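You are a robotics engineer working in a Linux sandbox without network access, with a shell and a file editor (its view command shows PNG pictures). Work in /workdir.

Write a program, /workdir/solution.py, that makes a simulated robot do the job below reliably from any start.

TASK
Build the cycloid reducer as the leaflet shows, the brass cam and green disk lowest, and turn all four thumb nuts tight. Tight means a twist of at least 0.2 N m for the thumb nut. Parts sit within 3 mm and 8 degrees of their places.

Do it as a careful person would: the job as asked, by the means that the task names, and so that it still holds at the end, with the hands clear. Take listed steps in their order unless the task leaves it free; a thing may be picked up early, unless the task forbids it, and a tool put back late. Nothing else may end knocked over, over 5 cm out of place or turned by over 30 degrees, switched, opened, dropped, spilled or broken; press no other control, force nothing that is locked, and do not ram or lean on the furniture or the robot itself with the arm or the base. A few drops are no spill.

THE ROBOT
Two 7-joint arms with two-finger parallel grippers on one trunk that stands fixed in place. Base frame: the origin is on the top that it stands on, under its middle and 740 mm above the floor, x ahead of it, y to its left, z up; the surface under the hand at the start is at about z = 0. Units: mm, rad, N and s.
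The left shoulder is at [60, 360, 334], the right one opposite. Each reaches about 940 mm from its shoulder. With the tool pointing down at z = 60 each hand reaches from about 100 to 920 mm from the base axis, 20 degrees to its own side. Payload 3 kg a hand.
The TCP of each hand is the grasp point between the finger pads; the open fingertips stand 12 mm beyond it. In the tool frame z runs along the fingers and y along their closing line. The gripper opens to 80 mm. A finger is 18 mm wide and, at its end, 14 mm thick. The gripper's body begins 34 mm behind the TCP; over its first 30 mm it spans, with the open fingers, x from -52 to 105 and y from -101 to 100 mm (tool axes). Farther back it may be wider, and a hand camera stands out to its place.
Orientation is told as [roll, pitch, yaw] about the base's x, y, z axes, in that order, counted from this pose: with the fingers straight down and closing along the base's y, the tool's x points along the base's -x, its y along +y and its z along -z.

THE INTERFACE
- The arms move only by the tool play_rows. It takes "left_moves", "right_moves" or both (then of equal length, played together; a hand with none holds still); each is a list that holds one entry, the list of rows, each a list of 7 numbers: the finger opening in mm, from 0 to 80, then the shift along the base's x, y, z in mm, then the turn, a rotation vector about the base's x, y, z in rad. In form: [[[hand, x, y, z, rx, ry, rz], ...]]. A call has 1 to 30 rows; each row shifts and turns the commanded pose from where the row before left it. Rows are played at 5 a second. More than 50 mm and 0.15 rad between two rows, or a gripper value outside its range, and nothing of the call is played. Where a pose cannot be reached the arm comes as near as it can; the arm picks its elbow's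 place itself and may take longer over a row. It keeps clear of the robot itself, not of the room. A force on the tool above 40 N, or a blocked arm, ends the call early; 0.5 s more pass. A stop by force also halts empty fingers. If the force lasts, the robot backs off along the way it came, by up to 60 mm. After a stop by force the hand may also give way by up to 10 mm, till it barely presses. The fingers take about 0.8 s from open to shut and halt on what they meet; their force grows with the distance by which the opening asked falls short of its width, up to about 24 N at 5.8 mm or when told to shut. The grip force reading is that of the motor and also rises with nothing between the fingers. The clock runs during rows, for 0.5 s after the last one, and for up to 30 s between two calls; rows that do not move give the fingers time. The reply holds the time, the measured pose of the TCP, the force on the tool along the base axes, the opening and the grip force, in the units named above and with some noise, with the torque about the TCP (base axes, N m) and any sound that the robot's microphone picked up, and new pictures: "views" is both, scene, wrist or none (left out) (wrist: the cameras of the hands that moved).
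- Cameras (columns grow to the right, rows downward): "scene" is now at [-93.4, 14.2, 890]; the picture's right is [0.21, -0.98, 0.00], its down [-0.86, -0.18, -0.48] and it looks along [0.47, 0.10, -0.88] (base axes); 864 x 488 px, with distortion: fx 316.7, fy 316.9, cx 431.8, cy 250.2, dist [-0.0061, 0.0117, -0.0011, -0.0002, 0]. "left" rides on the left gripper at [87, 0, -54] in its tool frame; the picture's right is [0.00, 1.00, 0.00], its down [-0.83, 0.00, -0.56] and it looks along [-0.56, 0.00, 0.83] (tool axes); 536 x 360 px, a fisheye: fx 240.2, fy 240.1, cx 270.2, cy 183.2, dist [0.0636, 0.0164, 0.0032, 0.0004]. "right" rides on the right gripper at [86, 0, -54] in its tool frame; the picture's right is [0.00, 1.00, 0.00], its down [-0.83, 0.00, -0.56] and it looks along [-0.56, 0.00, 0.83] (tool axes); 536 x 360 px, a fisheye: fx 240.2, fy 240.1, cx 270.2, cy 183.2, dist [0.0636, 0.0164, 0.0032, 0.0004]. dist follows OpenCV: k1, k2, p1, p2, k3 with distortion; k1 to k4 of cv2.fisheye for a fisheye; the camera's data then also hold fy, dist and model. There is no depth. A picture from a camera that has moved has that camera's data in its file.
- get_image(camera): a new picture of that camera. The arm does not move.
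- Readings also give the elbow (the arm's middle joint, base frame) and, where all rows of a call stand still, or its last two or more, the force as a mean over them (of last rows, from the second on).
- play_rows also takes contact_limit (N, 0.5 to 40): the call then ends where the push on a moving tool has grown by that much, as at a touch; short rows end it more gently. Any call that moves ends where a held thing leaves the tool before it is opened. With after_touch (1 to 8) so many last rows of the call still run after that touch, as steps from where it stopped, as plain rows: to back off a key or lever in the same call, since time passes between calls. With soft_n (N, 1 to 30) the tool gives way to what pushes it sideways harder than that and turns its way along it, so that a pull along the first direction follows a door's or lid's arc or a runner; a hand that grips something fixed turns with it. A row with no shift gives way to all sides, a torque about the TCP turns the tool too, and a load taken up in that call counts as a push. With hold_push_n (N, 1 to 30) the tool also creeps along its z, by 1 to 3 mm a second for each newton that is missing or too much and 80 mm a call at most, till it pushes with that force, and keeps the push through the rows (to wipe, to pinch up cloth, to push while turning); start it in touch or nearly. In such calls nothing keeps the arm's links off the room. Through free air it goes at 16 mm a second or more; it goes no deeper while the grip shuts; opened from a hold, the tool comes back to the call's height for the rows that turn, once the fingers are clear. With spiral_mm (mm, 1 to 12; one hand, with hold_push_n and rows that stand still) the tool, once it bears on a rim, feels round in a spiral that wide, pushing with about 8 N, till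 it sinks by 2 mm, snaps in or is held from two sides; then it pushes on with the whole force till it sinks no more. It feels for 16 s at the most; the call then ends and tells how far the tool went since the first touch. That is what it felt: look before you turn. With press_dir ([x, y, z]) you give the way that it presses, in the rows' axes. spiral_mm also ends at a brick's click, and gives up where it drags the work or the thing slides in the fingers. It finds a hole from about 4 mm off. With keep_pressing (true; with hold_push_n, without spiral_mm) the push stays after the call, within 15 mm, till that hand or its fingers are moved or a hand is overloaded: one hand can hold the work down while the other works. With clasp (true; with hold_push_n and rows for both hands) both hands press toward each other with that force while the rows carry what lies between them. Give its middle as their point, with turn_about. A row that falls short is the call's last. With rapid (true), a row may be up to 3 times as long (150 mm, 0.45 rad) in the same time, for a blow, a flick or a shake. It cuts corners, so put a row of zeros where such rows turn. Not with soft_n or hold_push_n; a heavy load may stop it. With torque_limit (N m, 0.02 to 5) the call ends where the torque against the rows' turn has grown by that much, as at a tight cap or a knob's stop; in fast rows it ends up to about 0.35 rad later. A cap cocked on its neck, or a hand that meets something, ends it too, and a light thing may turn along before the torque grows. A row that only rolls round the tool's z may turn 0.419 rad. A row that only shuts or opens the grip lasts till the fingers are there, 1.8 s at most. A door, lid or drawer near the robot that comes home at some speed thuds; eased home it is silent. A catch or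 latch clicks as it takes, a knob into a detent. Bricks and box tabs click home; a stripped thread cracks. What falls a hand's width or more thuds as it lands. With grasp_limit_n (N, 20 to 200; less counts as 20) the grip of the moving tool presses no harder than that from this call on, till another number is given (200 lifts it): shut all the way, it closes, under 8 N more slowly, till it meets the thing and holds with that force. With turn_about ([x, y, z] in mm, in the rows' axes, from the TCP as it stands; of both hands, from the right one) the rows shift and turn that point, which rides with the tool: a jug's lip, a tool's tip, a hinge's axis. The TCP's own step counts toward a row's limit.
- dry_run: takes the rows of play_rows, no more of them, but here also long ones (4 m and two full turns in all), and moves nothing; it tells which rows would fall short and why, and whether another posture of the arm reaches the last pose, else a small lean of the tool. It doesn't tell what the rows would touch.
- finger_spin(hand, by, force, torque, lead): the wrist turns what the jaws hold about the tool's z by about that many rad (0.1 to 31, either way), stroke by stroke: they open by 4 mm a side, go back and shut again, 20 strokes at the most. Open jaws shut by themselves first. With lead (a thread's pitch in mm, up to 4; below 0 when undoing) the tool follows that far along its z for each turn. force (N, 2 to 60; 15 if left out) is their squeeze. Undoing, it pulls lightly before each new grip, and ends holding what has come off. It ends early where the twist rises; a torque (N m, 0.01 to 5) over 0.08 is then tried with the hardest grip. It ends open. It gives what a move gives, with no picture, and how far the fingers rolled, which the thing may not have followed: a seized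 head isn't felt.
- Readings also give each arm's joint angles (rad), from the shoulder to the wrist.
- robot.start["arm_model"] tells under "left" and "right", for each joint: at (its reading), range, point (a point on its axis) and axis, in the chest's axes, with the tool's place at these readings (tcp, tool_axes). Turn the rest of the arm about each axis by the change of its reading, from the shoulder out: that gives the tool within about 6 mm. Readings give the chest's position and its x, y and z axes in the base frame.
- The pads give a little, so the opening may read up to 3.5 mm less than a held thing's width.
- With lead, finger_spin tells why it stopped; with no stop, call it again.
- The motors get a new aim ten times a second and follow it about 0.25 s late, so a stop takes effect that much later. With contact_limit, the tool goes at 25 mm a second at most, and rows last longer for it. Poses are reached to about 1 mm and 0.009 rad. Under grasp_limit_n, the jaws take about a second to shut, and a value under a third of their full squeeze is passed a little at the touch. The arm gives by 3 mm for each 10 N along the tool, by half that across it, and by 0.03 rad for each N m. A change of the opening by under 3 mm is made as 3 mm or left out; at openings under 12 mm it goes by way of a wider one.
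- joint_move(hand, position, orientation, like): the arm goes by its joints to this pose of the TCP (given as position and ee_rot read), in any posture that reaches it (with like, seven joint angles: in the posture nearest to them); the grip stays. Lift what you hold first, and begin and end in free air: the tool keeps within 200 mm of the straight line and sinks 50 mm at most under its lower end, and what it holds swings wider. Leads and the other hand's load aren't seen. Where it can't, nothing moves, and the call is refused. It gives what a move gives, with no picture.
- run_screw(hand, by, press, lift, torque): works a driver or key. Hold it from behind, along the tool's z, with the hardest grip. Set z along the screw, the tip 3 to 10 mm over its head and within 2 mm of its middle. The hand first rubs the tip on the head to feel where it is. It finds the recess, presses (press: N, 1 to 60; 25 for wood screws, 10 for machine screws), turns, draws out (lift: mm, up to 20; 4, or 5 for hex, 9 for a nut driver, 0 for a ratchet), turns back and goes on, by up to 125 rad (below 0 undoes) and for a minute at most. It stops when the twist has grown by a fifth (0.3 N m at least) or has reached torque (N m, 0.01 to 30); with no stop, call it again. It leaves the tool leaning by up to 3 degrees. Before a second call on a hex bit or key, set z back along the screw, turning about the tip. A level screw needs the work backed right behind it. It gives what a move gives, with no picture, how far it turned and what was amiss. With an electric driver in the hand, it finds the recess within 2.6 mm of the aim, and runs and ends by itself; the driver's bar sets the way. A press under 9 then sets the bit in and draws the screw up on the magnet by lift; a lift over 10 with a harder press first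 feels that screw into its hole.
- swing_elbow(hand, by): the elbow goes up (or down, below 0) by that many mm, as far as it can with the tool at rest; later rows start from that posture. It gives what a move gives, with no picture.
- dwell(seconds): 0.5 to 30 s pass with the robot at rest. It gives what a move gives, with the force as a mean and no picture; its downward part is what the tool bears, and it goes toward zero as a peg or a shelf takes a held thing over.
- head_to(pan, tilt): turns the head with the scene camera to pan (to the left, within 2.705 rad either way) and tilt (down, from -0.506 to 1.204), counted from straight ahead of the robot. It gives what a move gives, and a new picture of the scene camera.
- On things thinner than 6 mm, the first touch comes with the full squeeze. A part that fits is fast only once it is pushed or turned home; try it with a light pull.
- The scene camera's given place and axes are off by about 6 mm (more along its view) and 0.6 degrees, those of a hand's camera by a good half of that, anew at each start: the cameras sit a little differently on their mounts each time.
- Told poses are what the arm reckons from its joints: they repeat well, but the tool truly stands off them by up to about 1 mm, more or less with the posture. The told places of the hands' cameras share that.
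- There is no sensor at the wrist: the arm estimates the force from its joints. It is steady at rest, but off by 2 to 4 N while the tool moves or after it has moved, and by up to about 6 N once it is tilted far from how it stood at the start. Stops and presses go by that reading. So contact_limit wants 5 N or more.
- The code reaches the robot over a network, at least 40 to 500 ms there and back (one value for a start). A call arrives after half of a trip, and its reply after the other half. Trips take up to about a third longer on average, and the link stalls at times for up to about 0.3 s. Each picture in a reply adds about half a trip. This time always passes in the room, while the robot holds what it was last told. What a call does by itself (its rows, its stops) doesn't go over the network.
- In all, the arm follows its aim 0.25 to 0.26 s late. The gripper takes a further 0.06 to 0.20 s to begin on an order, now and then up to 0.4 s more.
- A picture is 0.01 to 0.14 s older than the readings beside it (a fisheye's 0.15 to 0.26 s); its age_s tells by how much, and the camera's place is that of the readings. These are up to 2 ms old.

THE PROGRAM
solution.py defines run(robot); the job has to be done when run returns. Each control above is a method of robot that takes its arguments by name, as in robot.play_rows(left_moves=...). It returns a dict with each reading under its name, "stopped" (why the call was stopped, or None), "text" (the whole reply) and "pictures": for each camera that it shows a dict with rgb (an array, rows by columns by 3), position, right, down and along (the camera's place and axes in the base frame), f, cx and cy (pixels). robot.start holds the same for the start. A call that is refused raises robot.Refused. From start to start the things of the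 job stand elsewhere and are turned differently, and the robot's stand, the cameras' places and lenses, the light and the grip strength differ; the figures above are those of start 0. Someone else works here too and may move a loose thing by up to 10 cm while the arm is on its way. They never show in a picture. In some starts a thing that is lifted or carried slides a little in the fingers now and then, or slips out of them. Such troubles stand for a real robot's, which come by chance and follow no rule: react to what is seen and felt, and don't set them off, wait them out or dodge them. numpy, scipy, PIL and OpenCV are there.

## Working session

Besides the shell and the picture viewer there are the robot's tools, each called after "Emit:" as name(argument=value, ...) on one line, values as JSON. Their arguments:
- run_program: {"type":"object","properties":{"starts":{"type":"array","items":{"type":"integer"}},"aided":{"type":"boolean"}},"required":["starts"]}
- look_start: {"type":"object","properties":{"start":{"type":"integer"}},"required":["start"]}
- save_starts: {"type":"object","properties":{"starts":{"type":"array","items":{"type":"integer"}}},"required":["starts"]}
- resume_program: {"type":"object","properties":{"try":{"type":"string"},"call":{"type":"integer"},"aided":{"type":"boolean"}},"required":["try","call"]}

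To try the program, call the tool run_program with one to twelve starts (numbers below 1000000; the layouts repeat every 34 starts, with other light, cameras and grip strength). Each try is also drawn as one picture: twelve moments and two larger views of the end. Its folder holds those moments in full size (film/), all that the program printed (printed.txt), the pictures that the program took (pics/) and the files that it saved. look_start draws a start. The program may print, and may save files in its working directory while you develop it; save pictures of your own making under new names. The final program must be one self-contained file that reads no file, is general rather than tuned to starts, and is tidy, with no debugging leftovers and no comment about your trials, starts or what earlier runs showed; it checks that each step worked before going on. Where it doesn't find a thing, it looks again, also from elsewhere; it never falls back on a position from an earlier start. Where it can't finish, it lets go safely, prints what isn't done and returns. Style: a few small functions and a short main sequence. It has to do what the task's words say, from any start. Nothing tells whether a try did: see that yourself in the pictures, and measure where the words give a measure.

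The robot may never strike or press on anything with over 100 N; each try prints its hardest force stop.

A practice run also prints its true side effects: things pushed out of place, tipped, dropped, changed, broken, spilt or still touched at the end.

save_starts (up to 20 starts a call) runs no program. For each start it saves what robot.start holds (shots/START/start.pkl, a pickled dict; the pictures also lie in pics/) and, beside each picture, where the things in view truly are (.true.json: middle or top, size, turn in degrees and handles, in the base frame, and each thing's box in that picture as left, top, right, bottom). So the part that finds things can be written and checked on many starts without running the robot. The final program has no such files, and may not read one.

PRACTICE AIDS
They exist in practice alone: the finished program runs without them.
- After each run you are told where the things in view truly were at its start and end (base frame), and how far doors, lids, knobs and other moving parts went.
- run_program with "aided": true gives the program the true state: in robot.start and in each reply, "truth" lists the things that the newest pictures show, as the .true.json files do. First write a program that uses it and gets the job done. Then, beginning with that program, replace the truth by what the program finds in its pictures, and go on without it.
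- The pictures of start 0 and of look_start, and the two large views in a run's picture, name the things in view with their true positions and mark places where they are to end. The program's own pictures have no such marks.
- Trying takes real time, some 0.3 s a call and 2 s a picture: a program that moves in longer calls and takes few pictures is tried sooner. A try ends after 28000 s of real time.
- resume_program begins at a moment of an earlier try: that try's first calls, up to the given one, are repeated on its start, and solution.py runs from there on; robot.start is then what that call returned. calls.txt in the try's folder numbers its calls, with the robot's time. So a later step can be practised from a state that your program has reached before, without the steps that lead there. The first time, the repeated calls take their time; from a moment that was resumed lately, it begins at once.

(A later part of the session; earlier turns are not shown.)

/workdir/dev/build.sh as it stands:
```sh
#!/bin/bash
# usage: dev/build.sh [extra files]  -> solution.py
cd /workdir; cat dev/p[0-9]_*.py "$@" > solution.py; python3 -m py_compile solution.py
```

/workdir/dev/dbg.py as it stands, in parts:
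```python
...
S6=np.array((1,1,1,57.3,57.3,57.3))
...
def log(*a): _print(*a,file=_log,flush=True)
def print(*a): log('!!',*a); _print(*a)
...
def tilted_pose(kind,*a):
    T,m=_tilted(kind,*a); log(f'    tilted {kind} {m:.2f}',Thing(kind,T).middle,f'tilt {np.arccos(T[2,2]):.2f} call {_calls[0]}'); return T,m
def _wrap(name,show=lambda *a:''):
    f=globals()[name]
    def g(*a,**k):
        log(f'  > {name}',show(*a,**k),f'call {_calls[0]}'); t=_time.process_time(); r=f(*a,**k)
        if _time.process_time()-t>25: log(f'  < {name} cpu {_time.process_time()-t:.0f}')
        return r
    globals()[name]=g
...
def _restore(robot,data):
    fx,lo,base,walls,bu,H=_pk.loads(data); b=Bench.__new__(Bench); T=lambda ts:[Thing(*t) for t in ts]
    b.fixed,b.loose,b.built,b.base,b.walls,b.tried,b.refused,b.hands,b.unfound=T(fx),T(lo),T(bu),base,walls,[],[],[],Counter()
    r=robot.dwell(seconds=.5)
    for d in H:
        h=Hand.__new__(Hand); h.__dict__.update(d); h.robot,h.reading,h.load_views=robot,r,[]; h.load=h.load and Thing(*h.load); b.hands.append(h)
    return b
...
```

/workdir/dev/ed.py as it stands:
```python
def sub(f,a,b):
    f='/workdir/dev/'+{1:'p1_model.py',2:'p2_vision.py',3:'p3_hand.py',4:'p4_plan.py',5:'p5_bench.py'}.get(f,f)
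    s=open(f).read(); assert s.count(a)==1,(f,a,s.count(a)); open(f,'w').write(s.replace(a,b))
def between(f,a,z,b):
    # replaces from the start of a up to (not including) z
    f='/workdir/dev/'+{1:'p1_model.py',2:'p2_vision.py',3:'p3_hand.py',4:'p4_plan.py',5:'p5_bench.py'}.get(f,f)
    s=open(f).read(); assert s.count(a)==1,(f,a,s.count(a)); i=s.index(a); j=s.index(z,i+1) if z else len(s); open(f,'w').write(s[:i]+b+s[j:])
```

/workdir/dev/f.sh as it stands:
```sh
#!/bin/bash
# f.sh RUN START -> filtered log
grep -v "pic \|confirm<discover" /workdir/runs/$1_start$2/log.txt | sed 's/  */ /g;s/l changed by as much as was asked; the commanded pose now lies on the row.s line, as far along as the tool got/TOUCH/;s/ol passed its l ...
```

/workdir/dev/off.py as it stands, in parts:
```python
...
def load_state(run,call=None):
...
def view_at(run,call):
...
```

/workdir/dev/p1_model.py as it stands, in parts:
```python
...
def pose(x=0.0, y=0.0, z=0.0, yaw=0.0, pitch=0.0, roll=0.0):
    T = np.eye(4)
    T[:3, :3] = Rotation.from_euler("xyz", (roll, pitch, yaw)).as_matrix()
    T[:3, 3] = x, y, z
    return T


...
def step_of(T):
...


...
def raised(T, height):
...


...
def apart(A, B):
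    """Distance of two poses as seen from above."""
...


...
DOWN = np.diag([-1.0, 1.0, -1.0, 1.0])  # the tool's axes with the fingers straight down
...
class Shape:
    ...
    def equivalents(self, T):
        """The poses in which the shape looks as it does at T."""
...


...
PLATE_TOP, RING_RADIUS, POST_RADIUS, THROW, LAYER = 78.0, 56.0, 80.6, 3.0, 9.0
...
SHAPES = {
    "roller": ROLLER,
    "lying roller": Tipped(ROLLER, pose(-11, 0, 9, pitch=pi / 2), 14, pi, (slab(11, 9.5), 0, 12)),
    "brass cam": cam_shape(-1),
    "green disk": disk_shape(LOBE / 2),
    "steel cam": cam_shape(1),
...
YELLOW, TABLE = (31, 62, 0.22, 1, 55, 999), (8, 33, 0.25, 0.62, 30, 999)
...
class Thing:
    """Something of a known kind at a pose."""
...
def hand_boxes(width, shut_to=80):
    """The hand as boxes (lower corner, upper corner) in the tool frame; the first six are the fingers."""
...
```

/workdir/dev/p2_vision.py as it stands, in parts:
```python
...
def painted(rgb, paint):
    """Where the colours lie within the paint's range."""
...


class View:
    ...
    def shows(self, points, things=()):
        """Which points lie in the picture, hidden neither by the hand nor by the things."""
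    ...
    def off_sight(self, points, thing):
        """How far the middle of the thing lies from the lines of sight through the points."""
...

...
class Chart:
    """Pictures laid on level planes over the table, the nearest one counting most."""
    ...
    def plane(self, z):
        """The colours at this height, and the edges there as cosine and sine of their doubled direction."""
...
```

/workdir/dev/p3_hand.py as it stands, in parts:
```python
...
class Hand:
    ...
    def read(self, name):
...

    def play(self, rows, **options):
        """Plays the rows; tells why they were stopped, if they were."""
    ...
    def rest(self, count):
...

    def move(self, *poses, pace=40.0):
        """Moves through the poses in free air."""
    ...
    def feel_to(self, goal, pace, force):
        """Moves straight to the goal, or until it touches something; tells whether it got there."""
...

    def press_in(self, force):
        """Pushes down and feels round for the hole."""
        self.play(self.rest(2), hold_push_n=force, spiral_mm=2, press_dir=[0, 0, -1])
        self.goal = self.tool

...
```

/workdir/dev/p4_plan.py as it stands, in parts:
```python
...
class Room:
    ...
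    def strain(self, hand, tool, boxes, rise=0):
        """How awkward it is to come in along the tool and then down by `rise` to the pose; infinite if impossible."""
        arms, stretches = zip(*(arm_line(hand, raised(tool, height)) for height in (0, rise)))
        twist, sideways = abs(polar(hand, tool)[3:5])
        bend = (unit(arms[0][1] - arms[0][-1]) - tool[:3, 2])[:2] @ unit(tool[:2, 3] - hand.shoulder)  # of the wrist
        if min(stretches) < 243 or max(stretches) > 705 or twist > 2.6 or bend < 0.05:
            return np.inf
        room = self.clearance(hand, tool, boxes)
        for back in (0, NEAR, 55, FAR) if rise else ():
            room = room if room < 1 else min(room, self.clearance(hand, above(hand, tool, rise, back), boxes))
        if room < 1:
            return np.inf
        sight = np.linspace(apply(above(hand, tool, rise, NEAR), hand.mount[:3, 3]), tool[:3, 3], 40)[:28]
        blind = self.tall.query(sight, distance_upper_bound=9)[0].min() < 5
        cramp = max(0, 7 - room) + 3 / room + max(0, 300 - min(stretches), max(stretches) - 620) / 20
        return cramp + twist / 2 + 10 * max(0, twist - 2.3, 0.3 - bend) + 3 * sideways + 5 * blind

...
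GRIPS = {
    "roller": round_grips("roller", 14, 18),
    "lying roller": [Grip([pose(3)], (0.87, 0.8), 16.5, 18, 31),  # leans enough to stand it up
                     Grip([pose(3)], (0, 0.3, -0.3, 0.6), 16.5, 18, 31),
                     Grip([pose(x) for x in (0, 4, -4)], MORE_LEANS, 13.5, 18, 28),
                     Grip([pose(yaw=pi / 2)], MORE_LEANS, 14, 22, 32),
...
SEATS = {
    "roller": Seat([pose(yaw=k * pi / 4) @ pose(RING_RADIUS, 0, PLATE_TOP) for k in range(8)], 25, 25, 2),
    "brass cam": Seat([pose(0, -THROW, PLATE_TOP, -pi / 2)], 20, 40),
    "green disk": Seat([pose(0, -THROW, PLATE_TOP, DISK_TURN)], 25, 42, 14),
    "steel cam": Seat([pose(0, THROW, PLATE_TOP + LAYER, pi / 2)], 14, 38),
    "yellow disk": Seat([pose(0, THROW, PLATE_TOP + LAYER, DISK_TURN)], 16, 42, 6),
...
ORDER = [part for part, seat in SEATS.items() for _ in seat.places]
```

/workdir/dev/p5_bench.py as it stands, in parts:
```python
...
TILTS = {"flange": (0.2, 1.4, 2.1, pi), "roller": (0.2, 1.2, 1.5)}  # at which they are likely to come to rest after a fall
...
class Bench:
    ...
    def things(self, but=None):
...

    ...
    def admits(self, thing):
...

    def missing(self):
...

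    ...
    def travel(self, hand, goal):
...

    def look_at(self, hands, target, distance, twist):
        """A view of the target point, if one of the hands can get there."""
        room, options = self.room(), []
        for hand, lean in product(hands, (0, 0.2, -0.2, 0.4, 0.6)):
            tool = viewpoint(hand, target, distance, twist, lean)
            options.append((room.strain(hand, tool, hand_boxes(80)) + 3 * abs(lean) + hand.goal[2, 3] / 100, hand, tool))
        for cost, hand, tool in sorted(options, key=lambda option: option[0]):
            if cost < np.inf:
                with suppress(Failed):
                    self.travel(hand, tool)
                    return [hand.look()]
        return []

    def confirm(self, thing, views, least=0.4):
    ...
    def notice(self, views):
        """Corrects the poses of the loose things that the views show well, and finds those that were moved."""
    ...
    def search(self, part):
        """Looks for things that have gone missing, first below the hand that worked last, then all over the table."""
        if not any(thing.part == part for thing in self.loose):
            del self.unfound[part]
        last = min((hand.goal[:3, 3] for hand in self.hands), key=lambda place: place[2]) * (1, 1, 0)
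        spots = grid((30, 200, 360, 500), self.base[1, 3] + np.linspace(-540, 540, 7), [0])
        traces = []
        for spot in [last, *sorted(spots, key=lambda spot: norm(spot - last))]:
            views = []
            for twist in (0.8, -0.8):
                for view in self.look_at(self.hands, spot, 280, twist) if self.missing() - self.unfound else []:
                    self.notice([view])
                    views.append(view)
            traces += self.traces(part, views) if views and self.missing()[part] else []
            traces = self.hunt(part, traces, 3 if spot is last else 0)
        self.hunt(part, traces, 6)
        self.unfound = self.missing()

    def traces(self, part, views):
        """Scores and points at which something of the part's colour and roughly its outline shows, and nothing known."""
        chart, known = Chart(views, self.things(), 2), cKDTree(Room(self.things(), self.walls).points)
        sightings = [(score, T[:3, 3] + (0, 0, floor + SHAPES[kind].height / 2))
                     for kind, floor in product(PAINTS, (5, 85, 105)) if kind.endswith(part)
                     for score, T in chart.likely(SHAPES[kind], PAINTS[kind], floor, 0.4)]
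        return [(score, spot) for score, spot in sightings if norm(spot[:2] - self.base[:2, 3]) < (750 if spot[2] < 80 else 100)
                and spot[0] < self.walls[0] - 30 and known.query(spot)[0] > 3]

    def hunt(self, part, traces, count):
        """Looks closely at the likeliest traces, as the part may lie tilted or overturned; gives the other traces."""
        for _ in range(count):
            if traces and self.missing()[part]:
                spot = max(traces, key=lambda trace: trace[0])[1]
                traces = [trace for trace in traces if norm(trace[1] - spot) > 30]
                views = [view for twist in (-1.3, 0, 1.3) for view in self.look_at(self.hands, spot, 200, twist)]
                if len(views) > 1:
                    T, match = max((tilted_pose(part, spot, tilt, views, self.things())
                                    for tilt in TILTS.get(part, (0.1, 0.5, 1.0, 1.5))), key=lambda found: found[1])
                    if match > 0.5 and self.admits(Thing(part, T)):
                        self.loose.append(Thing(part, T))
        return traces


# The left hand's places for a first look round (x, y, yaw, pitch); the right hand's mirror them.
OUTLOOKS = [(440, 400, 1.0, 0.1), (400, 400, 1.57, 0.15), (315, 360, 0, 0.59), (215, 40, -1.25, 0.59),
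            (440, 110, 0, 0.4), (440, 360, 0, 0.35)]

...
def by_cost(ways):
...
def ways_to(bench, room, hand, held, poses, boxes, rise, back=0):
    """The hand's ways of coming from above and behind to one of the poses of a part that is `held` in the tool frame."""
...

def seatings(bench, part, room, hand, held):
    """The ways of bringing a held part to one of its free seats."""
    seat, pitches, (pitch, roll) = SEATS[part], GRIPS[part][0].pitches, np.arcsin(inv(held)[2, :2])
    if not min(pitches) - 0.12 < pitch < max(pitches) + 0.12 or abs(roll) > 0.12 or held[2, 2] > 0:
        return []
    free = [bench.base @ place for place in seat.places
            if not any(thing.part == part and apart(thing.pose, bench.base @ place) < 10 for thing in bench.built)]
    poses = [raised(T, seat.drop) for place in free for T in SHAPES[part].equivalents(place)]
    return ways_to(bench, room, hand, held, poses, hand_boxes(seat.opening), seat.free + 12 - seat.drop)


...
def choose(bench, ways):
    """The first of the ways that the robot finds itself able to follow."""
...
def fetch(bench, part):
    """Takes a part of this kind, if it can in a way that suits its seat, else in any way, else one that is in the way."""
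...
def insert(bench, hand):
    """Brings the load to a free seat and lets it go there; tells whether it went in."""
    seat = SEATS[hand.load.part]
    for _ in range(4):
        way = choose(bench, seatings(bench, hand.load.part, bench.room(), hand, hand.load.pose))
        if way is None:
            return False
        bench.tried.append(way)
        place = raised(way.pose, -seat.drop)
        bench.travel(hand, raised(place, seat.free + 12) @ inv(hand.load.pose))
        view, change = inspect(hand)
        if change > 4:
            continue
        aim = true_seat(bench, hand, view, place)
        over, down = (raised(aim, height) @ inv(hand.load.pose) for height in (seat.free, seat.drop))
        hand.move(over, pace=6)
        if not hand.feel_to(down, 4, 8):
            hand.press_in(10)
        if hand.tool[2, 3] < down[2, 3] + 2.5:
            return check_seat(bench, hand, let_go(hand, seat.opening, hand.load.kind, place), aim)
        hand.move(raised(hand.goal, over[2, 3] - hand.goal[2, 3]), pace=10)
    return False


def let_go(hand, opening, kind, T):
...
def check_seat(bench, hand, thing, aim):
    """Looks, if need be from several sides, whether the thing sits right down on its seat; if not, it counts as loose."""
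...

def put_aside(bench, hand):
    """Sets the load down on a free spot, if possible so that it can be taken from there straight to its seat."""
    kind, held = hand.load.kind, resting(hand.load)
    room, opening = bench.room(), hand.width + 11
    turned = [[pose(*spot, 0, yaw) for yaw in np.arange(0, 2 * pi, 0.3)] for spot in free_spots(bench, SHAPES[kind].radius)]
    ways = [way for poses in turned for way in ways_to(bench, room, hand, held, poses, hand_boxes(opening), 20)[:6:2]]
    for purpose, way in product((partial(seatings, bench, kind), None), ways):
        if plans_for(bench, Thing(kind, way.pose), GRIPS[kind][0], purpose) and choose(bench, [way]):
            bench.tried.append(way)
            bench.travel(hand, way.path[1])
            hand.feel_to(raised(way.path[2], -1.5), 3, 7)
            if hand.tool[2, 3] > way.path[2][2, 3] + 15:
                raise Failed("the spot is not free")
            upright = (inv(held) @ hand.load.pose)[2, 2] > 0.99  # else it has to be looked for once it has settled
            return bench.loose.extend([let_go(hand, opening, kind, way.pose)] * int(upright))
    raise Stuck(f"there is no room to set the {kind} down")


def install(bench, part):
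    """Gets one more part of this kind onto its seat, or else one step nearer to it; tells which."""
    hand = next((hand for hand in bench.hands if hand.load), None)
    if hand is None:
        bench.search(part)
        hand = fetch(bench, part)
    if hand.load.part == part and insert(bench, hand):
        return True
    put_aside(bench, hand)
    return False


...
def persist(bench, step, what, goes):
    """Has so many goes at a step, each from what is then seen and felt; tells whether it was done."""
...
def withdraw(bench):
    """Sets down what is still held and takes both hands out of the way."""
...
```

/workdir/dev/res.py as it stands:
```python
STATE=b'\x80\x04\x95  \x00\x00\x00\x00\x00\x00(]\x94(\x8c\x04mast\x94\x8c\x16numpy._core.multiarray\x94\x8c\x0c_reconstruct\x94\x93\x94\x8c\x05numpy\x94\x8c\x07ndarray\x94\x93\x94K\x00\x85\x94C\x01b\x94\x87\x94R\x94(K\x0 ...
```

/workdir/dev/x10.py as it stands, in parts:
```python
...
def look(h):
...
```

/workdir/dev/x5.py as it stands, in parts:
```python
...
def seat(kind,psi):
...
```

```bash
cd /workdir; cat > /tmp/e1.py <<'EOF'
exec(open('/workdir/dev/ed.py').read())
sub(5,"room.strain(hand, tool, hand_boxes(80)) + 3 * abs(lean)","room.strain(hand, tool, hand_boxes(80, 0)) + 3 * abs(lean)")
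sub(5,"""                    self.travel(hand, tool)
                    return [hand.look()]
""","""                    self.travel(hand, tool)
                    hand.aim = 80
                    return [hand.look()]
""")
between(5,"        traces = []\n        for spot in [last","    def traces(self",'''        traces, hunted = [], []
        for spot in [last, *sorted(spots, key=lambda spot: norm(spot - last))]:
            views = []
            for twist in (0.8, -0.8):
                for view in self.look_at(self.hands, spot, 280, twist) if self.missing() - self.unfound else []:
                    self.notice([view])
                    views.append(view)
            if views and self.missing()[part]:
                traces += self.traces(part, views)
                self.hunt(part, self.strays(part, views) + traces * (spot is last), hunted, 3)
        self.hunt(part, traces, hunted, 6)
        self.unfound = self.missing()

    def strays(self, part, views):
        """Scores and points at which something unknown of about the part's size stands out from the table."""
        shape, found = SHAPES[part], []
        for view in views:
            chart, z = Chart([view], [], 2), shape.height / 2 + 4
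            patches, count = label(maximum_filter(~painted(chart.plane(z)[0], TABLE), 3))
            for i, j in (np.nonzero(patches == k + 1) for k in range(count)):
                spot, size = np.array([chart.xs[i].mean(), chart.ys[j].mean(), z]), np.sqrt(len(i)) / shape.radius
                if (0.5 < size < 2.5 and view.shows(spot[None], self.things())[0]
                        and all(view.off_sight(spot, other) > other.shape.radius for other in self.loose)):
                    found.append((2, spot))
        return found

''')
between(5,"    def hunt(self","\n\n# The left hand's places",'''    def hunt(self, part, traces, hunted, count):
        """Looks closely at so many of the likeliest new traces, as the part may lie tilted or overturned."""
        limit = len(hunted) + count
        for _, spot in sorted(traces, key=lambda trace: -trace[0]):
            if self.missing()[part] and len(hunted) < limit and all(norm(spot - other) > 30 for other in hunted):
                hunted.append(spot)
                views = [view for twist in (-1.3, 0, 1.3) for view in self.look_at(self.hands, spot, 200, twist)]
                if len(views) > 1:
                    T, match = max((tilted_pose(part, spot, tilt, views, self.things())
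                                    for tilt in TILTS.get(part, (0.1, 0.5, 1.0, 1.5))), key=lambda found: found[1])
                    if match > 0.5 and self.admits(Thing(part, T)):
                        self.loose.append(Thing(part, T))
''')
# free seats, parts that have come down on them
sub(5,'''def seatings(bench, part, room, hand, held):''','''def free_seats(bench, part):
    """All the poses in which one more part of this kind would be on its seat."""
    taken = [thing.pose for thing in bench.built if thing.part == part]
    places = [bench.base @ place for place in SEATS[part].places]
    return [T for place in places if all(apart(place, other) > 10 for other in taken) for T in SHAPES[part].equivalents(place)]


def seatings(bench, part, room, hand, held):''')
between(5,"    free = [bench.base @ place for place in seat.places","    return ways_to(bench, room, hand, held, poses, hand_boxes(seat.opening)",
"    poses = [raised(T, seat.drop) for T in free_seats(bench, part)]\n")
sub(5,'''def put_aside(bench, hand):''','''def nudge(bench, disk, place):
    """Presses a disk that has caught on its cam level with the fingertips and rubs it in; tells whether it sank."""
    slope, opening, room = np.arctan2(*disk.pose[1::-1, 2]), GRIPS[disk.kind][0].opening, bench.room(disk)
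    poses = [pose(*place[:3, 3], slope + turn) for turn in (pi / 2, -pi / 2)]
    ways = [way for hand in bench.hands
            for way in ways_to(bench, room, hand, pose(z=12 + LAYER) @ DOWN, poses, hand_boxes(opening), 30)]
    if (way := choose(bench, by_cost(ways))) is None:
        return False
    bench.tried.append(way)
    hand, way.hand.aim = way.hand, opening
    bench.travel(hand, way.path[0])
    if not hand.feel_to(way.path[-1], 4, 8):
        hand.press_in(10, 4)
    bench.loose.remove(disk)
    return check_seat(bench, hand, let_go(hand, opening, disk.kind, place), place)


def settle(bench, part):
    """Makes use of a part that has come down on a free seat, or nearly so; tells whether it now sits there."""
    for thing, place in product([thing for thing in bench.loose if thing.kind == part], free_seats(bench, part)):
        off = step_of(inv(place) @ thing.pose)
        if norm(off * (1, 1, 1, 30, 30, 15)) < 3:
            bench.loose.remove(thing)
            bench.built.append(Thing(part, place))
            return True
        if "disk" in part and norm(off[:2]) < 6 and off[2] < LAYER + 3 and abs(off[5]) < 0.2:
            return nudge(bench, thing, place)
    return False


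def put_aside(bench, hand):''')
sub(5,'''        bench.search(part)
        hand = fetch(bench, part)''','''        bench.search(part)
        if settle(bench, part):
            return True
        hand = fetch(bench, part)''')
sub(5,"            hand.press_in(10)\n","            hand.press_in(2)\n")
sub(5,"        hand.press_in(10, 4)\n","        hand.press_in(4)\n")
sub(3,'''    def press_in(self, force):
        """Pushes down and feels round for the hole."""
        self.play(self.rest(2), hold_push_n=force, spiral_mm=2, press_dir=[0, 0, -1])''','''    def press_in(self, reach):
        """Pushes down and feels round for the hole, so many mm wide."""
        self.play(self.rest(2), hold_push_n=10, spiral_mm=reach, press_dir=[0, 0, -1])''')
sub(4,'''        cramp = max(0, 7 - room) + 3 / room + max(0, 300 - min(stretches), max(stretches) - 620) / 20
''','''        crowding = max(0, 210 - norm(arms[0][:2, :2] - hand.shoulder * (1, -1), axis=1).min())  # of the other arm
        cramp = max(0, 7 - room) + 3 / room + max(0, 300 - min(stretches), max(stretches) - 620) / 20 + crowding / 5
''')
EOF
python3 /tmp/e1.py && dev/build.sh && python3 dev/t_r4.py 2>&1 | tail -26 | cut -c1-200; cat dev/mkstate.py; ls runs | grep -E "^04[0-5]"
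```

```text
14 6.3758745193481445
[(-43.4, np.float64(0.84), 80, np.float64(0.2)), (-43.0, np.float64(0.84), 80, np.float64(0.35)), (np.float64(-42.8), np.float64(0.99), 80, np.float64(0.2)), (np.float64(-42.4), np.float64(0.99), 80, 
left 0.0 0 pick [np.float64(0.3)] 1 [(np.float64(-6.6), 149, 642)] max top 149
left 0.0 0.25 pick [np.float64(0.9)] 1 [(np.float64(-31.5), 215, 633)] max top 215
left 0.0 -0.25 pick [np.float64(1.2)] 0 [] max top 0
left 0.0 0.5 pick [np.float64(1.4)] 2 [(np.float64(-29.5), 240, 618), (np.float64(-28.4), 256, 652)] max top 256
left 0.0 -0.5 pick [np.float64(5.3)] 1 [(np.float64(-13.3), 178, 588)] max top 178
left 0.0 0.7 pick [np.float64(7.1)] 2 [(np.float64(-26.7), 273, 637), (np.float64(-25.5), 292, 671)] max top 292
left 3.1 0 pick [np.float64(0.4)] 2 [(np.float64(-24.9), 168, 621), (np.float64(-5.5), 149, 642)] max top 168
left 3.1 0.25 pick [np.float64(1.1)] 0 [] max top 0
left 3.1 -0.25 pick [np.float64(1.5)] 2 [(np.float64(-32.6), 215, 633), (np.float64(-30.6), 196, 602)] max top 215
left 3.1 0.5 pick [np.float64(1.5)] 0 [] max top 0
left 3.1 -0.5 pick [np.float64(5.2)] 2 [(np.float64(-30.5), 240, 618), (np.float64(-29.5), 256, 652)] max top 256
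left 3.1 0.7 pick [np.float64(1.9)] 0 [] max top 0
right 0.0 0 pick [np.float64(0.3)] 0 [] max top 0
right 0.0 0.25 pick [np.float64(0.7)] 0 [] max top 0
right 0.0 -0.25 pick [np.float64(0.7)] 0 [] max top 0
right 0.0 0.5 pick [np.float64(2.7)] 0 [] max top 0
right 0.0 -0.5 pick [np.float64(5.6)] 0 [] max top 0
right 0.0 0.7 pick [np.float64(4.6)] 1 [(np.float64(-31.9), 234, 237)] max top 234
right 3.1 0 pick [np.float64(0.3)] 0 [] max top 0
right 3.1 0.25 pick [np.float64(0.7)] 0 [] max top 0
right 3.1 -0.25 pick [np.float64(1.5)] 0 [] max top 0
right 3.1 0.5 pick [np.float64(1.1)] 0 [] max top 0
right 3.1 -0.5 pick [np.float64(6.3)] 0 [] max top 0
right 3.1 0.7 pick [np.float64(1.5)] 0 [] max top 0
import sys
# mk.py statefile -> dev/res.py
open('/workdir/dev/res.py','w').write('\nSTATE=%r\n'%open(sys.argv[1],'rb').read())
040_start14
040_start2
040_start20
040_start3
040_start33
040_start34
040_start35
040_start44
040_start7
040_start9
041_start11
041_start12
041_start13
041_start16
041_start17
041_start2
041_start20
041_start33
041_start34
041_start7
042_start32
043_start19
043_start2
043_start21
043_start22
043_start23
043_start24
043_start26
043_start27
043_start32
043_start34
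044_start21
045_start21
```

```bash
cd /workdir; grep "install GREEN\|install BRASS\|install STEEL" runs/041_start{11,12,16,17}/log.txt; head -5 runs/041_start11/calls.txt; tail -2 runs/041_start11/calls.txt; tail -1 runs/041_start11/printed.txt; cat dev/x10.py | head -30; head -5 runs/045_start21/calls.txt
```

```text
runs/041_start11/log.txt:  > install BRASS CAM call 283
runs/041_start11/log.txt:  > install BRASS CAM call 307
runs/041_start11/log.txt:  > install GREEN DISK call 329
runs/041_start11/log.txt:  > install STEEL CAM call 352
runs/041_start12/log.txt:  > install BRASS CAM call 277
runs/041_start12/log.txt:  > install GREEN DISK call 303
runs/041_start12/log.txt:  > install STEEL CAM call 331
runs/041_start12/log.txt:  > install STEEL CAM call 353
runs/041_start12/log.txt:  > install STEEL CAM call 384
runs/041_start16/log.txt:  > install BRASS CAM call 289
runs/041_start16/log.txt:  > install BRASS CAM call 316
runs/041_start16/log.txt:  > install GREEN DISK call 341
runs/041_start16/log.txt:  > install GREEN DISK call 357
runs/041_start16/log.txt:  > install STEEL CAM call 382
runs/041_start17/log.txt:  > install BRASS CAM call 298
runs/041_start17/log.txt:  > install GREEN DISK call 324
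runs/041_start17/log.txt:  > install STEEL CAM call 359
1 2.1 s play_rows
2 3.6 s joint_move
3 3.8 s dry_run
4 6.4 s play_rows
5 7.4 s play_rows
665 1871.4 s joint_move
666 1877.9 s play_rows
calls 666 cpu 174

def show(r,name):
    for t in r.get('truth') or []:
        if name in t['name']: print('   truth',t['name'],t['centre'],'yaw',t.get('yaw'),'tilt',t.get('tilt'),{k:v for k,v in t.items() if k not in ('name','centre','yaw','tilt','box','size','foot_top_z')})
_look=Hand.look
def look(h):
    v=_look(h); show(h.reading,'nut'); return v
Hand.look=look
def main(robot):
    bench=_restore(robot,STATE)
    for h in bench.hands: print(h.goal[:3,3],h.tool[:3,3]); h.goal=h.tool
    nut=Thing('nut',pose(252.7,93.1,110)); bench.built.append(nut)
    for k in range(2):
        print('tight',tighten(bench,nut),nut.pose[:3,3])
    h=bench.hands[1]; held=hold('nut',pose(),0,9.5); tool=h.goal.copy(); tool[:3,3]=nut.pose[:3,3]-(tool[:3,:3]@held[:3,3])
    h.feel_to(tool,6,10); h.grip(0); print('lift',h.feel_to(raised(tool,25),3,10),h.width,h.read('contact_force'))
    h.move(raised(h.goal,60)); h.move(pose(0,-200)@h.goal); h.look()
1 3.5 s play_rows
2 4.8 s joint_move
3 5.0 s dry_run
4 7.4 s play_rows
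5 8.4 s play_rows
```

```bash
cd /workdir; python3 dev/mkstate.py runs/041_start11/state_0329.pkl; cat > dev/x11.py <<'EOF'

_true_seat=true_seat; _off={'green disk':[(1.5,1.5)],'yellow disk':[(-2,1)]}
def true_seat(bench,hand,view,place):
    T=_true_seat(bench,hand,view,place)
    return T
_let_go=let_go
def let_go(hand,opening,kind,T):
    if _off.get(kind):
        d=_off[kind].pop(); log('    OFFSET',d); hand.move(pose(*d)@hand.goal,pace=3)
    return _let_go(hand,opening,kind,T)
_wrap('nudge',lambda b,d,p:str(step_of(inv(p)@d.pose)*S6))
def main(robot):
    bench=_restore(robot,STATE)
    for part in ORDER[9:12]: print(part,persist(bench,install,part,6))
    withdraw(bench)
EOF
dev/build.sh dev/dbg.py dev/res.py dev/x11.py
```

```text
(no output)
```

Emit:
resume_program(try="041_start11", call=329, aided=true)

```text
start 11: the program ran to its end; ended at 782 s after 98 calls; force stops 0; side effects: none; picture: runs/046_start11/film.png
truly, at the start (base frame, mm): ring roller middle [265.0, -360.0, 11.0], turned -21.0 degrees; ring roller middle [376.0, -467.0, 11.0], turned -151.0 degrees; ring roller middle [421.0, 21.0, 11.0], turned -77.0 degrees; ring roller middle [580.0, -281.0, 11.0], turned 174.0 degrees; ring roller middle [249.0, 175.0, 11.0], turned -24.0 degrees; ring roller middle [177.0, -174.0, 11.0], turned 7.0 degrees; ring roller middle [414.0, -285.0, 11.0], turned 147.0 degrees; ring roller middle [466.0, -230.0, 11.0], turned 94.0 degrees; brass cam middle [168.0, 37.0, 5.0], turned 154.0 degrees; lobed disk middle [415.0, 425.0, 4.0], turned 165.0 degrees; steel cam middle [507.0, 49.0, 5.0], turned -88.0 degrees; lobed disk middle [199.0, 430.0, 4.0], turned -26.0 degrees; output flange middle [146.0, -40.0,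 25.0], turned -2.0 degrees; ball bearing middle [486.0, -25.0, 6.0], turned 123.0 degrees; spider cover middle [418.0, 230.0, 4.0], turned -80.0 degrees; thumb nut middle [406.0, -189.0, 6.0], turned 6.0 degrees
truly, at the end (base frame, mm): ring roller middle [350.0, 90.0, 89.0], turned -9.0 degrees; ring roller middle [350.0, 11.0, 89.0], turned -14.0 degrees; ring roller middle [254.0, 50.0, 89.0], turned 23.0 degrees; ring roller middle [310.0, 107.0, 89.0], turned -93.0 degrees; ring roller middle [366.0, 50.0, 89.0], turned -34.0 degrees; ring roller middle [310.0, -6.0, 89.0], turned 31.0 degrees; ring roller middle [270.0, 90.0, 89.0], turned -157.0 degrees; ring roller middle [270.0, 10.0, 89.0], turned 84.0 degrees; lobed disk middle [309.0, 45.0, 82.0], turned 64.0 degrees; steel cam middle [310.0, 53.0, 92.0], turned -89.0 degrees; lobed disk middle [312.0, 53.0, 91.0], turned 14.0 degrees; output flange middle [146.0, -40.0, 25.0], turned -2.0 degrees; ball bearing middle [486.0, -25.0, 6.0], turned 123.0 degrees; spider cover middle [418.0, 230.0, 4.0], turned -80.0 degrees; thumb nut middle [406.0, -189.0, 6.0], turned 6.0 degrees; thumb nut middle [367.0, -401.0, 6.0], turned 121.0 degrees
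green disk True
steel cam True
yellow disk True
calls 98 cpu 10
```

```bash
cd /workdir; dev/f.sh 046 11 | grep -v "inspect\|close_in" | cut -c1-170
```

```text
 > install GREEN DISK call 1
 > grasp left green disk [ 414.7 426.1 0. ] tilt 0.00 grip [0] polar [388.4 12.6 17. -20.4 0. -0. ] call 3
 feel_to [ 0.8 0.2 -0.1 -0.1 0.1 0.2] l [ 438.8 444.6 51.9] F [ 0.3 -1.4 0.5] w 46.0 el 51 
 feel_to [ 0.6 -0.3 -0.4 -0.1 0.1 0.1] l [ 438.2 444.3 26.5] F [ 1.1 -1.9 0.8] w 46.0 el 55 
 feel_to [ 1.2 -0.1 -0.2 -0.1 0.1 0.1] l [ 438.8 444.5 16.7] F [ 0.9 -1.6 -0.1] w 46.0 el 54 
 grip l [ 438.3 444.9 16.8] F [ 1.1 -1.8 -0.4] w 35.2 el 52 
 joint_move left [-0.161, 0.23, -0.044, 2.738, 0.084, 0.176, -1.208] None
 fit true_seat BASE 0.54 [ 0.1 0. -0.7 0. -0. 0.1] at [310.1 50.1 -0.9]
 feel_to [-0.5 -0.3 -0.2 0. -0.2 -0.2] l [ 322.6 19.1 108.9] F [ 0.6 -3. -1.5] w 35.2 el 22 
 OFFSET (1.5, 1.5)
 best_of check_seat green disk [1]/9
 fit check_seat green disk 0.92 [-0. -1. -2.3 -0.2 -0.5 -0.2] at [ 309. 47.1 77.9]
!! green disk True
 > install STEEL CAM call 25
 joint_move left [0.393, -0.023, 0.52, 2.637, 0.009, 0.517, -1.777] None
 joint_move left [0.393, -0.023, 0.52, 2.637, 0.009, 0.517, -1.777] None
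 > grasp left steel cam [ 507.1 49.1 0. ] tilt 0.00 grip [0] polar [544.5 -34.8 14.5 45. 0. -0. ] call 29
 joint_move left [0.393, -0.023, 0.52, 2.637, 0.009, 0.517, -1.777] None
 feel_to [-0.1 0.2 -0.1 0.2 0. -0.1] l [ 506.1 48.5 49.4] F [-0.6 -1.5 1.1] w 42.2 el 22 
 feel_to [ 0.1 0.4 -0.3 0. -0. 0.2] l [ 505.6 48.9 24.2] F [-0.4 -2. 0.8] w 42.2 el 25 
 feel_to [-0.6 0.3 0.5 0. -0. 0.2] l [ 504.9 48.8 15. ] F [-0.3 -2. 0. ] w 42.2 el 25 
 grip l [ 504.9 48.9 15. ] F [-0.4 -1.8 0. ] w 29.0 el 25 
 fit true_seat BASE 0.71 [-0.4 -0.6 -0.2 0. 0. -0.2] at [309.6 49.5 -0.4]
 feel_to [ 0.2 0.5 0.5 -0.3 -0. 0.2] l [ 308.7 53.3 103.4] F [ 1.1 -2.1 -0.4] w 29.0 el 8 
 best_of check_seat steel cam [0]/5
 fit check_seat steel cam 0.92 [ 0.4 0.8 0.3 -0.9 0.6 -0.4] at [ 308.8 52.8 86.9]
!! steel cam True
 > install YELLOW DISK call 50
 joint_move left [0.853, -0.086, 0.042, 2.735, -0.014, 0.504, 0.143] None
 > grasp left yellow disk [198.5 430.4 -0. ] tilt 0.00 grip [1] polar [154.5 38.3 16.7 45.4 -0.4 48.7] call 52
 feel_to [ 0.6 0.2 0.5 -0.1 -0.2 -0.1] l [ 196.6 468.8 43.7] F [ 1.3 -1.5 -0.7] w 46.0 el 70 
 feel_to [ 0.1 0.2 0.4 -0.2 -0.3 -0.1] l [ 180.9 456.8 27. ] F [ 1.7 -0.8 0.3] w 46.0 el 83 
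 feel_to [ 0.4 0.5 -0.1 -0.2 -0.3 -0.1] l [ 181.2 457.1 16.5] F [ 0.9 -1.7 1.1] w 46.0 el 91 
 grip l [ 181.2 457.1 16.5] F [ 1.2 -1.7 1.2] w 34.1 el 90 
 > put_aside tilt 0.02 call 63
 feel_to [ 0.4 0. 0.8 -0. 0.1 0.2] l [ 519.3 -221.1 16.8] F [ 1.6 -3.7 -2.9] w 34.1 el 18 
 OFFSET (-2, 1)
 > install YELLOW DISK call 71
 > grasp left yellow disk [ 520. -189.9 0. ] tilt 0.00 grip [0] polar [694.5 -51.8 17. -1. -0. 0. ] call 73
 feel_to [ 0.2 0.2 -0.1 0.1 -0.1 0. ] l [ 486.8 -182.8 51.9] F [ 0.6 -1.7 -0.7] w 45.1 el 45 
 feel_to [ 0.3 -0. -0.1 0.2 -0.1 -0.1] l [ 486.7 -182.8 26.8] F [ 1.4 -2. -0.3] w 45.1 el 44 
 feel_to [-0. 0.3 -0. 0.3 -0.1 0. ] l [ 486.4 -182.5 16.9] F [ 1.4 -2.7 -0.2] w 45.1 el 44 
 grip l [ 486.3 -182.4 16.7] F [ 1.2 -2.7 0. ] w 35.4 el 44 
 joint_move left [0.888, 0.813, 0.021, 1.602, -0.031, 0.728, -0.775] None
 fit true_seat BASE 0.72 [ 0.3 0.6 -0.4 0. -0.1 0.1] at [310.3 50.7 -0.6]
 feel_to [ 0.7 -0.7 2.6 -0.1 -0. 0.2] l [ 323.7 81.5 112.8] F [-1. -2.3 0.4] w 35.4 el 1 TOUCH
 press_in l [ 323.4 81.6 107.3] F [ 0.7 -2.7 0.3] w 35.4 el 0 SANK
 best_of check_seat yellow disk [0]/6
 fit check_seat yellow disk 0.97 [ 0.1 -0.3 0.4 0.2 0.5 1.1] at [ 310.6 53.7 86.8]
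!! yellow disk True
 joint_move left [0.819, -0.14, -0.009, 2.803, 0.063, 0.447, -2.85] None
```

```bash
cd /workdir; sed -i "s/_off={.*/_off={'green disk':[(-2.6,1.6)],'yellow disk':[(-2.5,1.5)]}/; s/    if _off.get(kind):/    if _off.get(kind) and _who()=='insert':/" dev/x11.py; dev/build.sh dev/dbg.py dev/res.py dev/x11.py
```

```text
(no output)
```

Emit:
resume_program(try="041_start11", call=329, aided=true)

```text
start 11: the program ran to its end; ended at 775 s after 95 calls; force stops 0; side effects: none; picture: runs/047_start11/film.png
truly, at the start (base frame, mm): ring roller middle [265.0, -360.0, 11.0], turned -21.0 degrees; ring roller middle [376.0, -467.0, 11.0], turned -151.0 degrees; ring roller middle [421.0, 21.0, 11.0], turned -77.0 degrees; ring roller middle [580.0, -281.0, 11.0], turned 174.0 degrees; ring roller middle [249.0, 175.0, 11.0], turned -24.0 degrees; ring roller middle [177.0, -174.0, 11.0], turned 7.0 degrees; ring roller middle [414.0, -285.0, 11.0], turned 147.0 degrees; ring roller middle [466.0, -230.0, 11.0], turned 94.0 degrees; brass cam middle [168.0, 37.0, 5.0], turned 154.0 degrees; lobed disk middle [415.0, 425.0, 4.0], turned 165.0 degrees; steel cam middle [507.0, 49.0, 5.0], turned -88.0 degrees; lobed disk middle [199.0, 430.0, 4.0], turned -26.0 degrees; output flange middle [146.0, -40.0, 25.0], turned -2.0 degrees; ball bearing middle [486.0, -25.0, 6.0], turned 123.0 degrees; spider cover middle [418.0, 230.0, 4.0], turned -80.0 degrees; thumb nut middle [406.0, -189.0, 6.0], turned 6.0 degrees
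truly, at the end (base frame, mm): ring roller middle [350.0, 90.0, 89.0], turned -9.0 degrees; ring roller middle [350.0, 10.0, 89.0], turned -8.0 degrees; ring roller middle [254.0, 50.0, 89.0], turned 23.0 degrees; ring roller middle [310.0, 106.0, 89.0], turned -95.0 degrees; ring roller middle [366.0, 50.0, 89.0], turned -35.0 degrees; ring roller middle [310.0, -6.0, 89.0], turned 31.0 degrees; ring roller middle [270.0, 90.0, 89.0], turned -162.0 degrees; ring roller middle [270.0, 11.0, 89.0], turned 83.0 degrees; lobed disk middle [308.0, 46.0, 82.0], turned 14.0 degrees; steel cam middle [310.0, 53.0, 92.0], turned -88.0 degrees; lobed disk middle [310.0, 54.0, 91.0], turned 64.0 degrees; output flange middle [146.0, -40.0, 25.0], turned -2.0 degrees; ball bearing middle [486.0, -25.0, 6.0], turned 123.0 degrees; spider cover middle [418.0, 230.0, 4.0], turned -80.0 degrees; thumb nut middle [406.0, -189.0, 6.0], turned 6.0 degrees; thumb nut middle [367.0, -401.0, 6.0], turned 121.0 degrees
green disk True
steel cam True
yellow disk True
calls 95 cpu 8
```

```bash
cd /workdir; dev/f.sh 047 11 | grep -v "inspect\|close_in\|joint_move" | cut -c1-170 | grep -A12 OFFSET
```

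```text
 OFFSET (-2.6, 1.6)
 best_of check_seat green disk [0]/9
 fit check_seat green disk 0.99 [ 0.4 1.1 0.2 -0.2 -0.1 1.1] at [ 309.8 46.6 77.4]
!! green disk True
 > install STEEL CAM call 25
 > grasp left steel cam [ 507.1 49.1 0. ] tilt 0.00 grip [0] polar [544.5 -34.8 14.5 45. 0. -0. ] call 29
 feel_to [-0.8 0.9 2.1 -0.1 0.1 0. ] l [ 505.3 49.3 51.6] F [-0.4 -2. 0. ] w 42.2 el 24 
 feel_to [-0.6 0.8 1.9 -0.1 0.1 -0. ] l [ 505. 49.5 26.4] F [ 0. -1.4 0.6] w 42.2 el 22 
 feel_to [-0.9 0.4 1.5 -0.1 0.1 -0. ] l [ 504.7 49.1 16. ] F [-0.1 -2.1 0.4] w 42.2 el 22 
 grip l [ 504.7 49.2 15.9] F [-0.2 -2. 0.4] w 29.0 el 21 
 fit true_seat BASE 0.72 [-0.3 -0.6 -0.2 -0. -0. -0.1] at [309.8 49.5 -0.4]
 feel_to [-0.3 0.6 1.4 0. 0.2 0.3] l [ 308.2 53.7 104.9] F [-0.7 -1.4 0.7] w 29.0 el 2 
 best_of check_seat steel cam [0]/5
--
 OFFSET (-2.5, 1.5)
 best_of check_seat yellow disk [0]/6
 fit check_seat yellow disk 0.96 [ 0.2 0.3 -0.1 0.5 0.6 -0. ] at [ 309.5 53.9 87.1]
!! yellow disk True
```

```bash
cd /workdir; cat dev/t_smoke.py; cat > dev/t_odd3.py <<'EOF'
exec(open('/workdir/dev/off.py').read())
for run,part,calls in [('043_start27','steel cam',(271,276)),('043_start22','bearing',(349,352)),('041_start34','flange',(492,497)),('040_start33','flange',(464,467)),('040_start34','green disk',(373,376))]:
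    B=view_at(run,calls[0])[0]; F=[view_at(run,c)[1] for c in calls]; B.loose=[t for t in B.loose if t.part!=part]
    t=time.time(); print(run,[p.round() for s,p in B.strays(part,F)],round(time.time()-t,1))
for run,call in (('043_start26',367),('043_start19',254),('043_start23',194)):
    B=load_state(run,call); d=[t for t in B.loose if t.kind=='green disk'][0]
    for place in free_seats(B,'green disk'):
        off=step_of(inv(place)@d.pose)
        if abs(off[5])<.46: print(run,off); P=place
    slope=np.arctan2(*d.pose[1::-1,2]); poses=[pose(*P[:3,3],slope+t) for t in (pi/2,-pi/2)]
    W=[w for h in B.hands for w in ways_to(B,B.room(d),h,pose(z=12+LAYER)@DOWN,poses,hand_boxes(46),30)]
    print(slope,d.pose[:3,2],[(w.hand.side,round(w.cost,1),w.path[-1][:3,3],w.path[-1][:3,1]) for w in W])
EOF
python3 dev/t_odd3.py
```

```text
exec(open('/workdir/dev/off.py').read())
# smoke test of the planning code with a robot that always says yes
Hand.reaches=lambda h,p:True
Hand.straighten=lambda h:None
def mv(h,*p,**k): h.goal=p[-1]
Hand.move=mv
def ft(h,g,*a): h.goal=g; return True
Hand.feel_to=ft
Hand.tool=property(lambda h:h.__dict__.get('goal',h.model_tool))
def gr(h,w): h.aim=w
Hand.grip=gr
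def grasp(bench,hand,thing,grip,held):
    bench.travel(hand,above(hand,thing.pose@inv(held),10,FAR)); hand.goal=thing.pose@inv(held)
    bench.loose.remove(thing); hand.load=Thing(thing.part,pose(y=-grip.drag)@held@thing.shape.turn); hand.goal=above(hand,hand.goal,10,NEAR)
inspect=lambda h:(None,0)
true_seat=lambda b,h,v,p:p
def check_seat(b,h,t,a): b.built.append(t); return True
Bench.look_at=lambda *a:[]
Bench.search=lambda *a:None
Hand.askew=0
_pa=put_aside
def put_aside(b,h):
    k=h.load.kind; n=len(b.loose); _pa(b,h)
    if len(b.loose)==n: b.loose.append(Thing(k,pose(*h.goal[:2,3]))); print('  (not upright)')
    print('  aside',k)
for n in map(int,sys.argv[1:]):
    B=load_bench(n); t=time.time()
    try:
        for part in ORDER:
            if not persist(B,install,part,20): print('FAIL',part); break
    except Stuck as e: print('STUCK',e)
    print(n,len(B.built),round(time.time()-t),flush=True)
043_start27 [array([414., 145.,   8.]), array([427., 146.,   8.])] 0.1
043_start22 [array([ 367., -189.,   10.])] 0.1
041_start34 [array([306., -91.,  29.]), array([446.,  32.,  29.]), array([457.,  32.,  29.])] 0.1
040_start33 [] 0.1
040_start34 [] 0.1
043_start26 [ 0.84 -1.78  7.86  0.14  0.06 -0.01]
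-2.7554532086447154 [-0.14 -0.05  0.99] [('left', np.float64(1.8), array([ 309.97, -152.74,   99.29]), array([0.93, 0.38, 0.  ])), ('left', np.float64(3.8), array([ 309.97, -152.74,   99.29]), array([-0.93, -0.38,  0.  ]))]
043_start19 [ 1.18  1.23  7.82  0.    0.17 -0.01]
-1.571462052727448 [-0.   -0.17  0.99] [('left', np.float64(1.1), array([309.17,  46.91,  98.54]), array([-0., -1.,  0.])), ('left', np.float64(1.2), array([309.17,  46.91,  98.54]), array([0., 1., 0.])), ('right', np.float64(1.1), array([309.17,  46.91,  98.54]), array([-0., -1.,  0.])), ('right', np.float64(1.3), array([309.17,  46.91,  98.54]), array([0., 1., 0.]))]
043_start23 [ 1.3  -2.34  9.72  0.15  0.11  0.14]
2.045470931869544 [-0.09  0.17  0.98] [('left', np.float64(0.9), array([309.91,  47.46,  98.84]), array([ 0.46, -0.89,  0.  ])), ('left', np.float64(1.4), array([309.91,  47.46,  98.84]), array([-0.46,  0.89,  0.  ])), ('right', np.float64(1.0), array([309.91,  47.46,  98.84]), array([-0.46,  0.89,  0.  ])), ('right', np.float64(1.3), array([309.91,  47.46,  98.84]), array([ 0.46, -0.89,  0.  ]))]
```

```bash
cd /workdir; dev/build.sh dev/dbg.py
pgrep -af python | head
```

```text
(no output)
```

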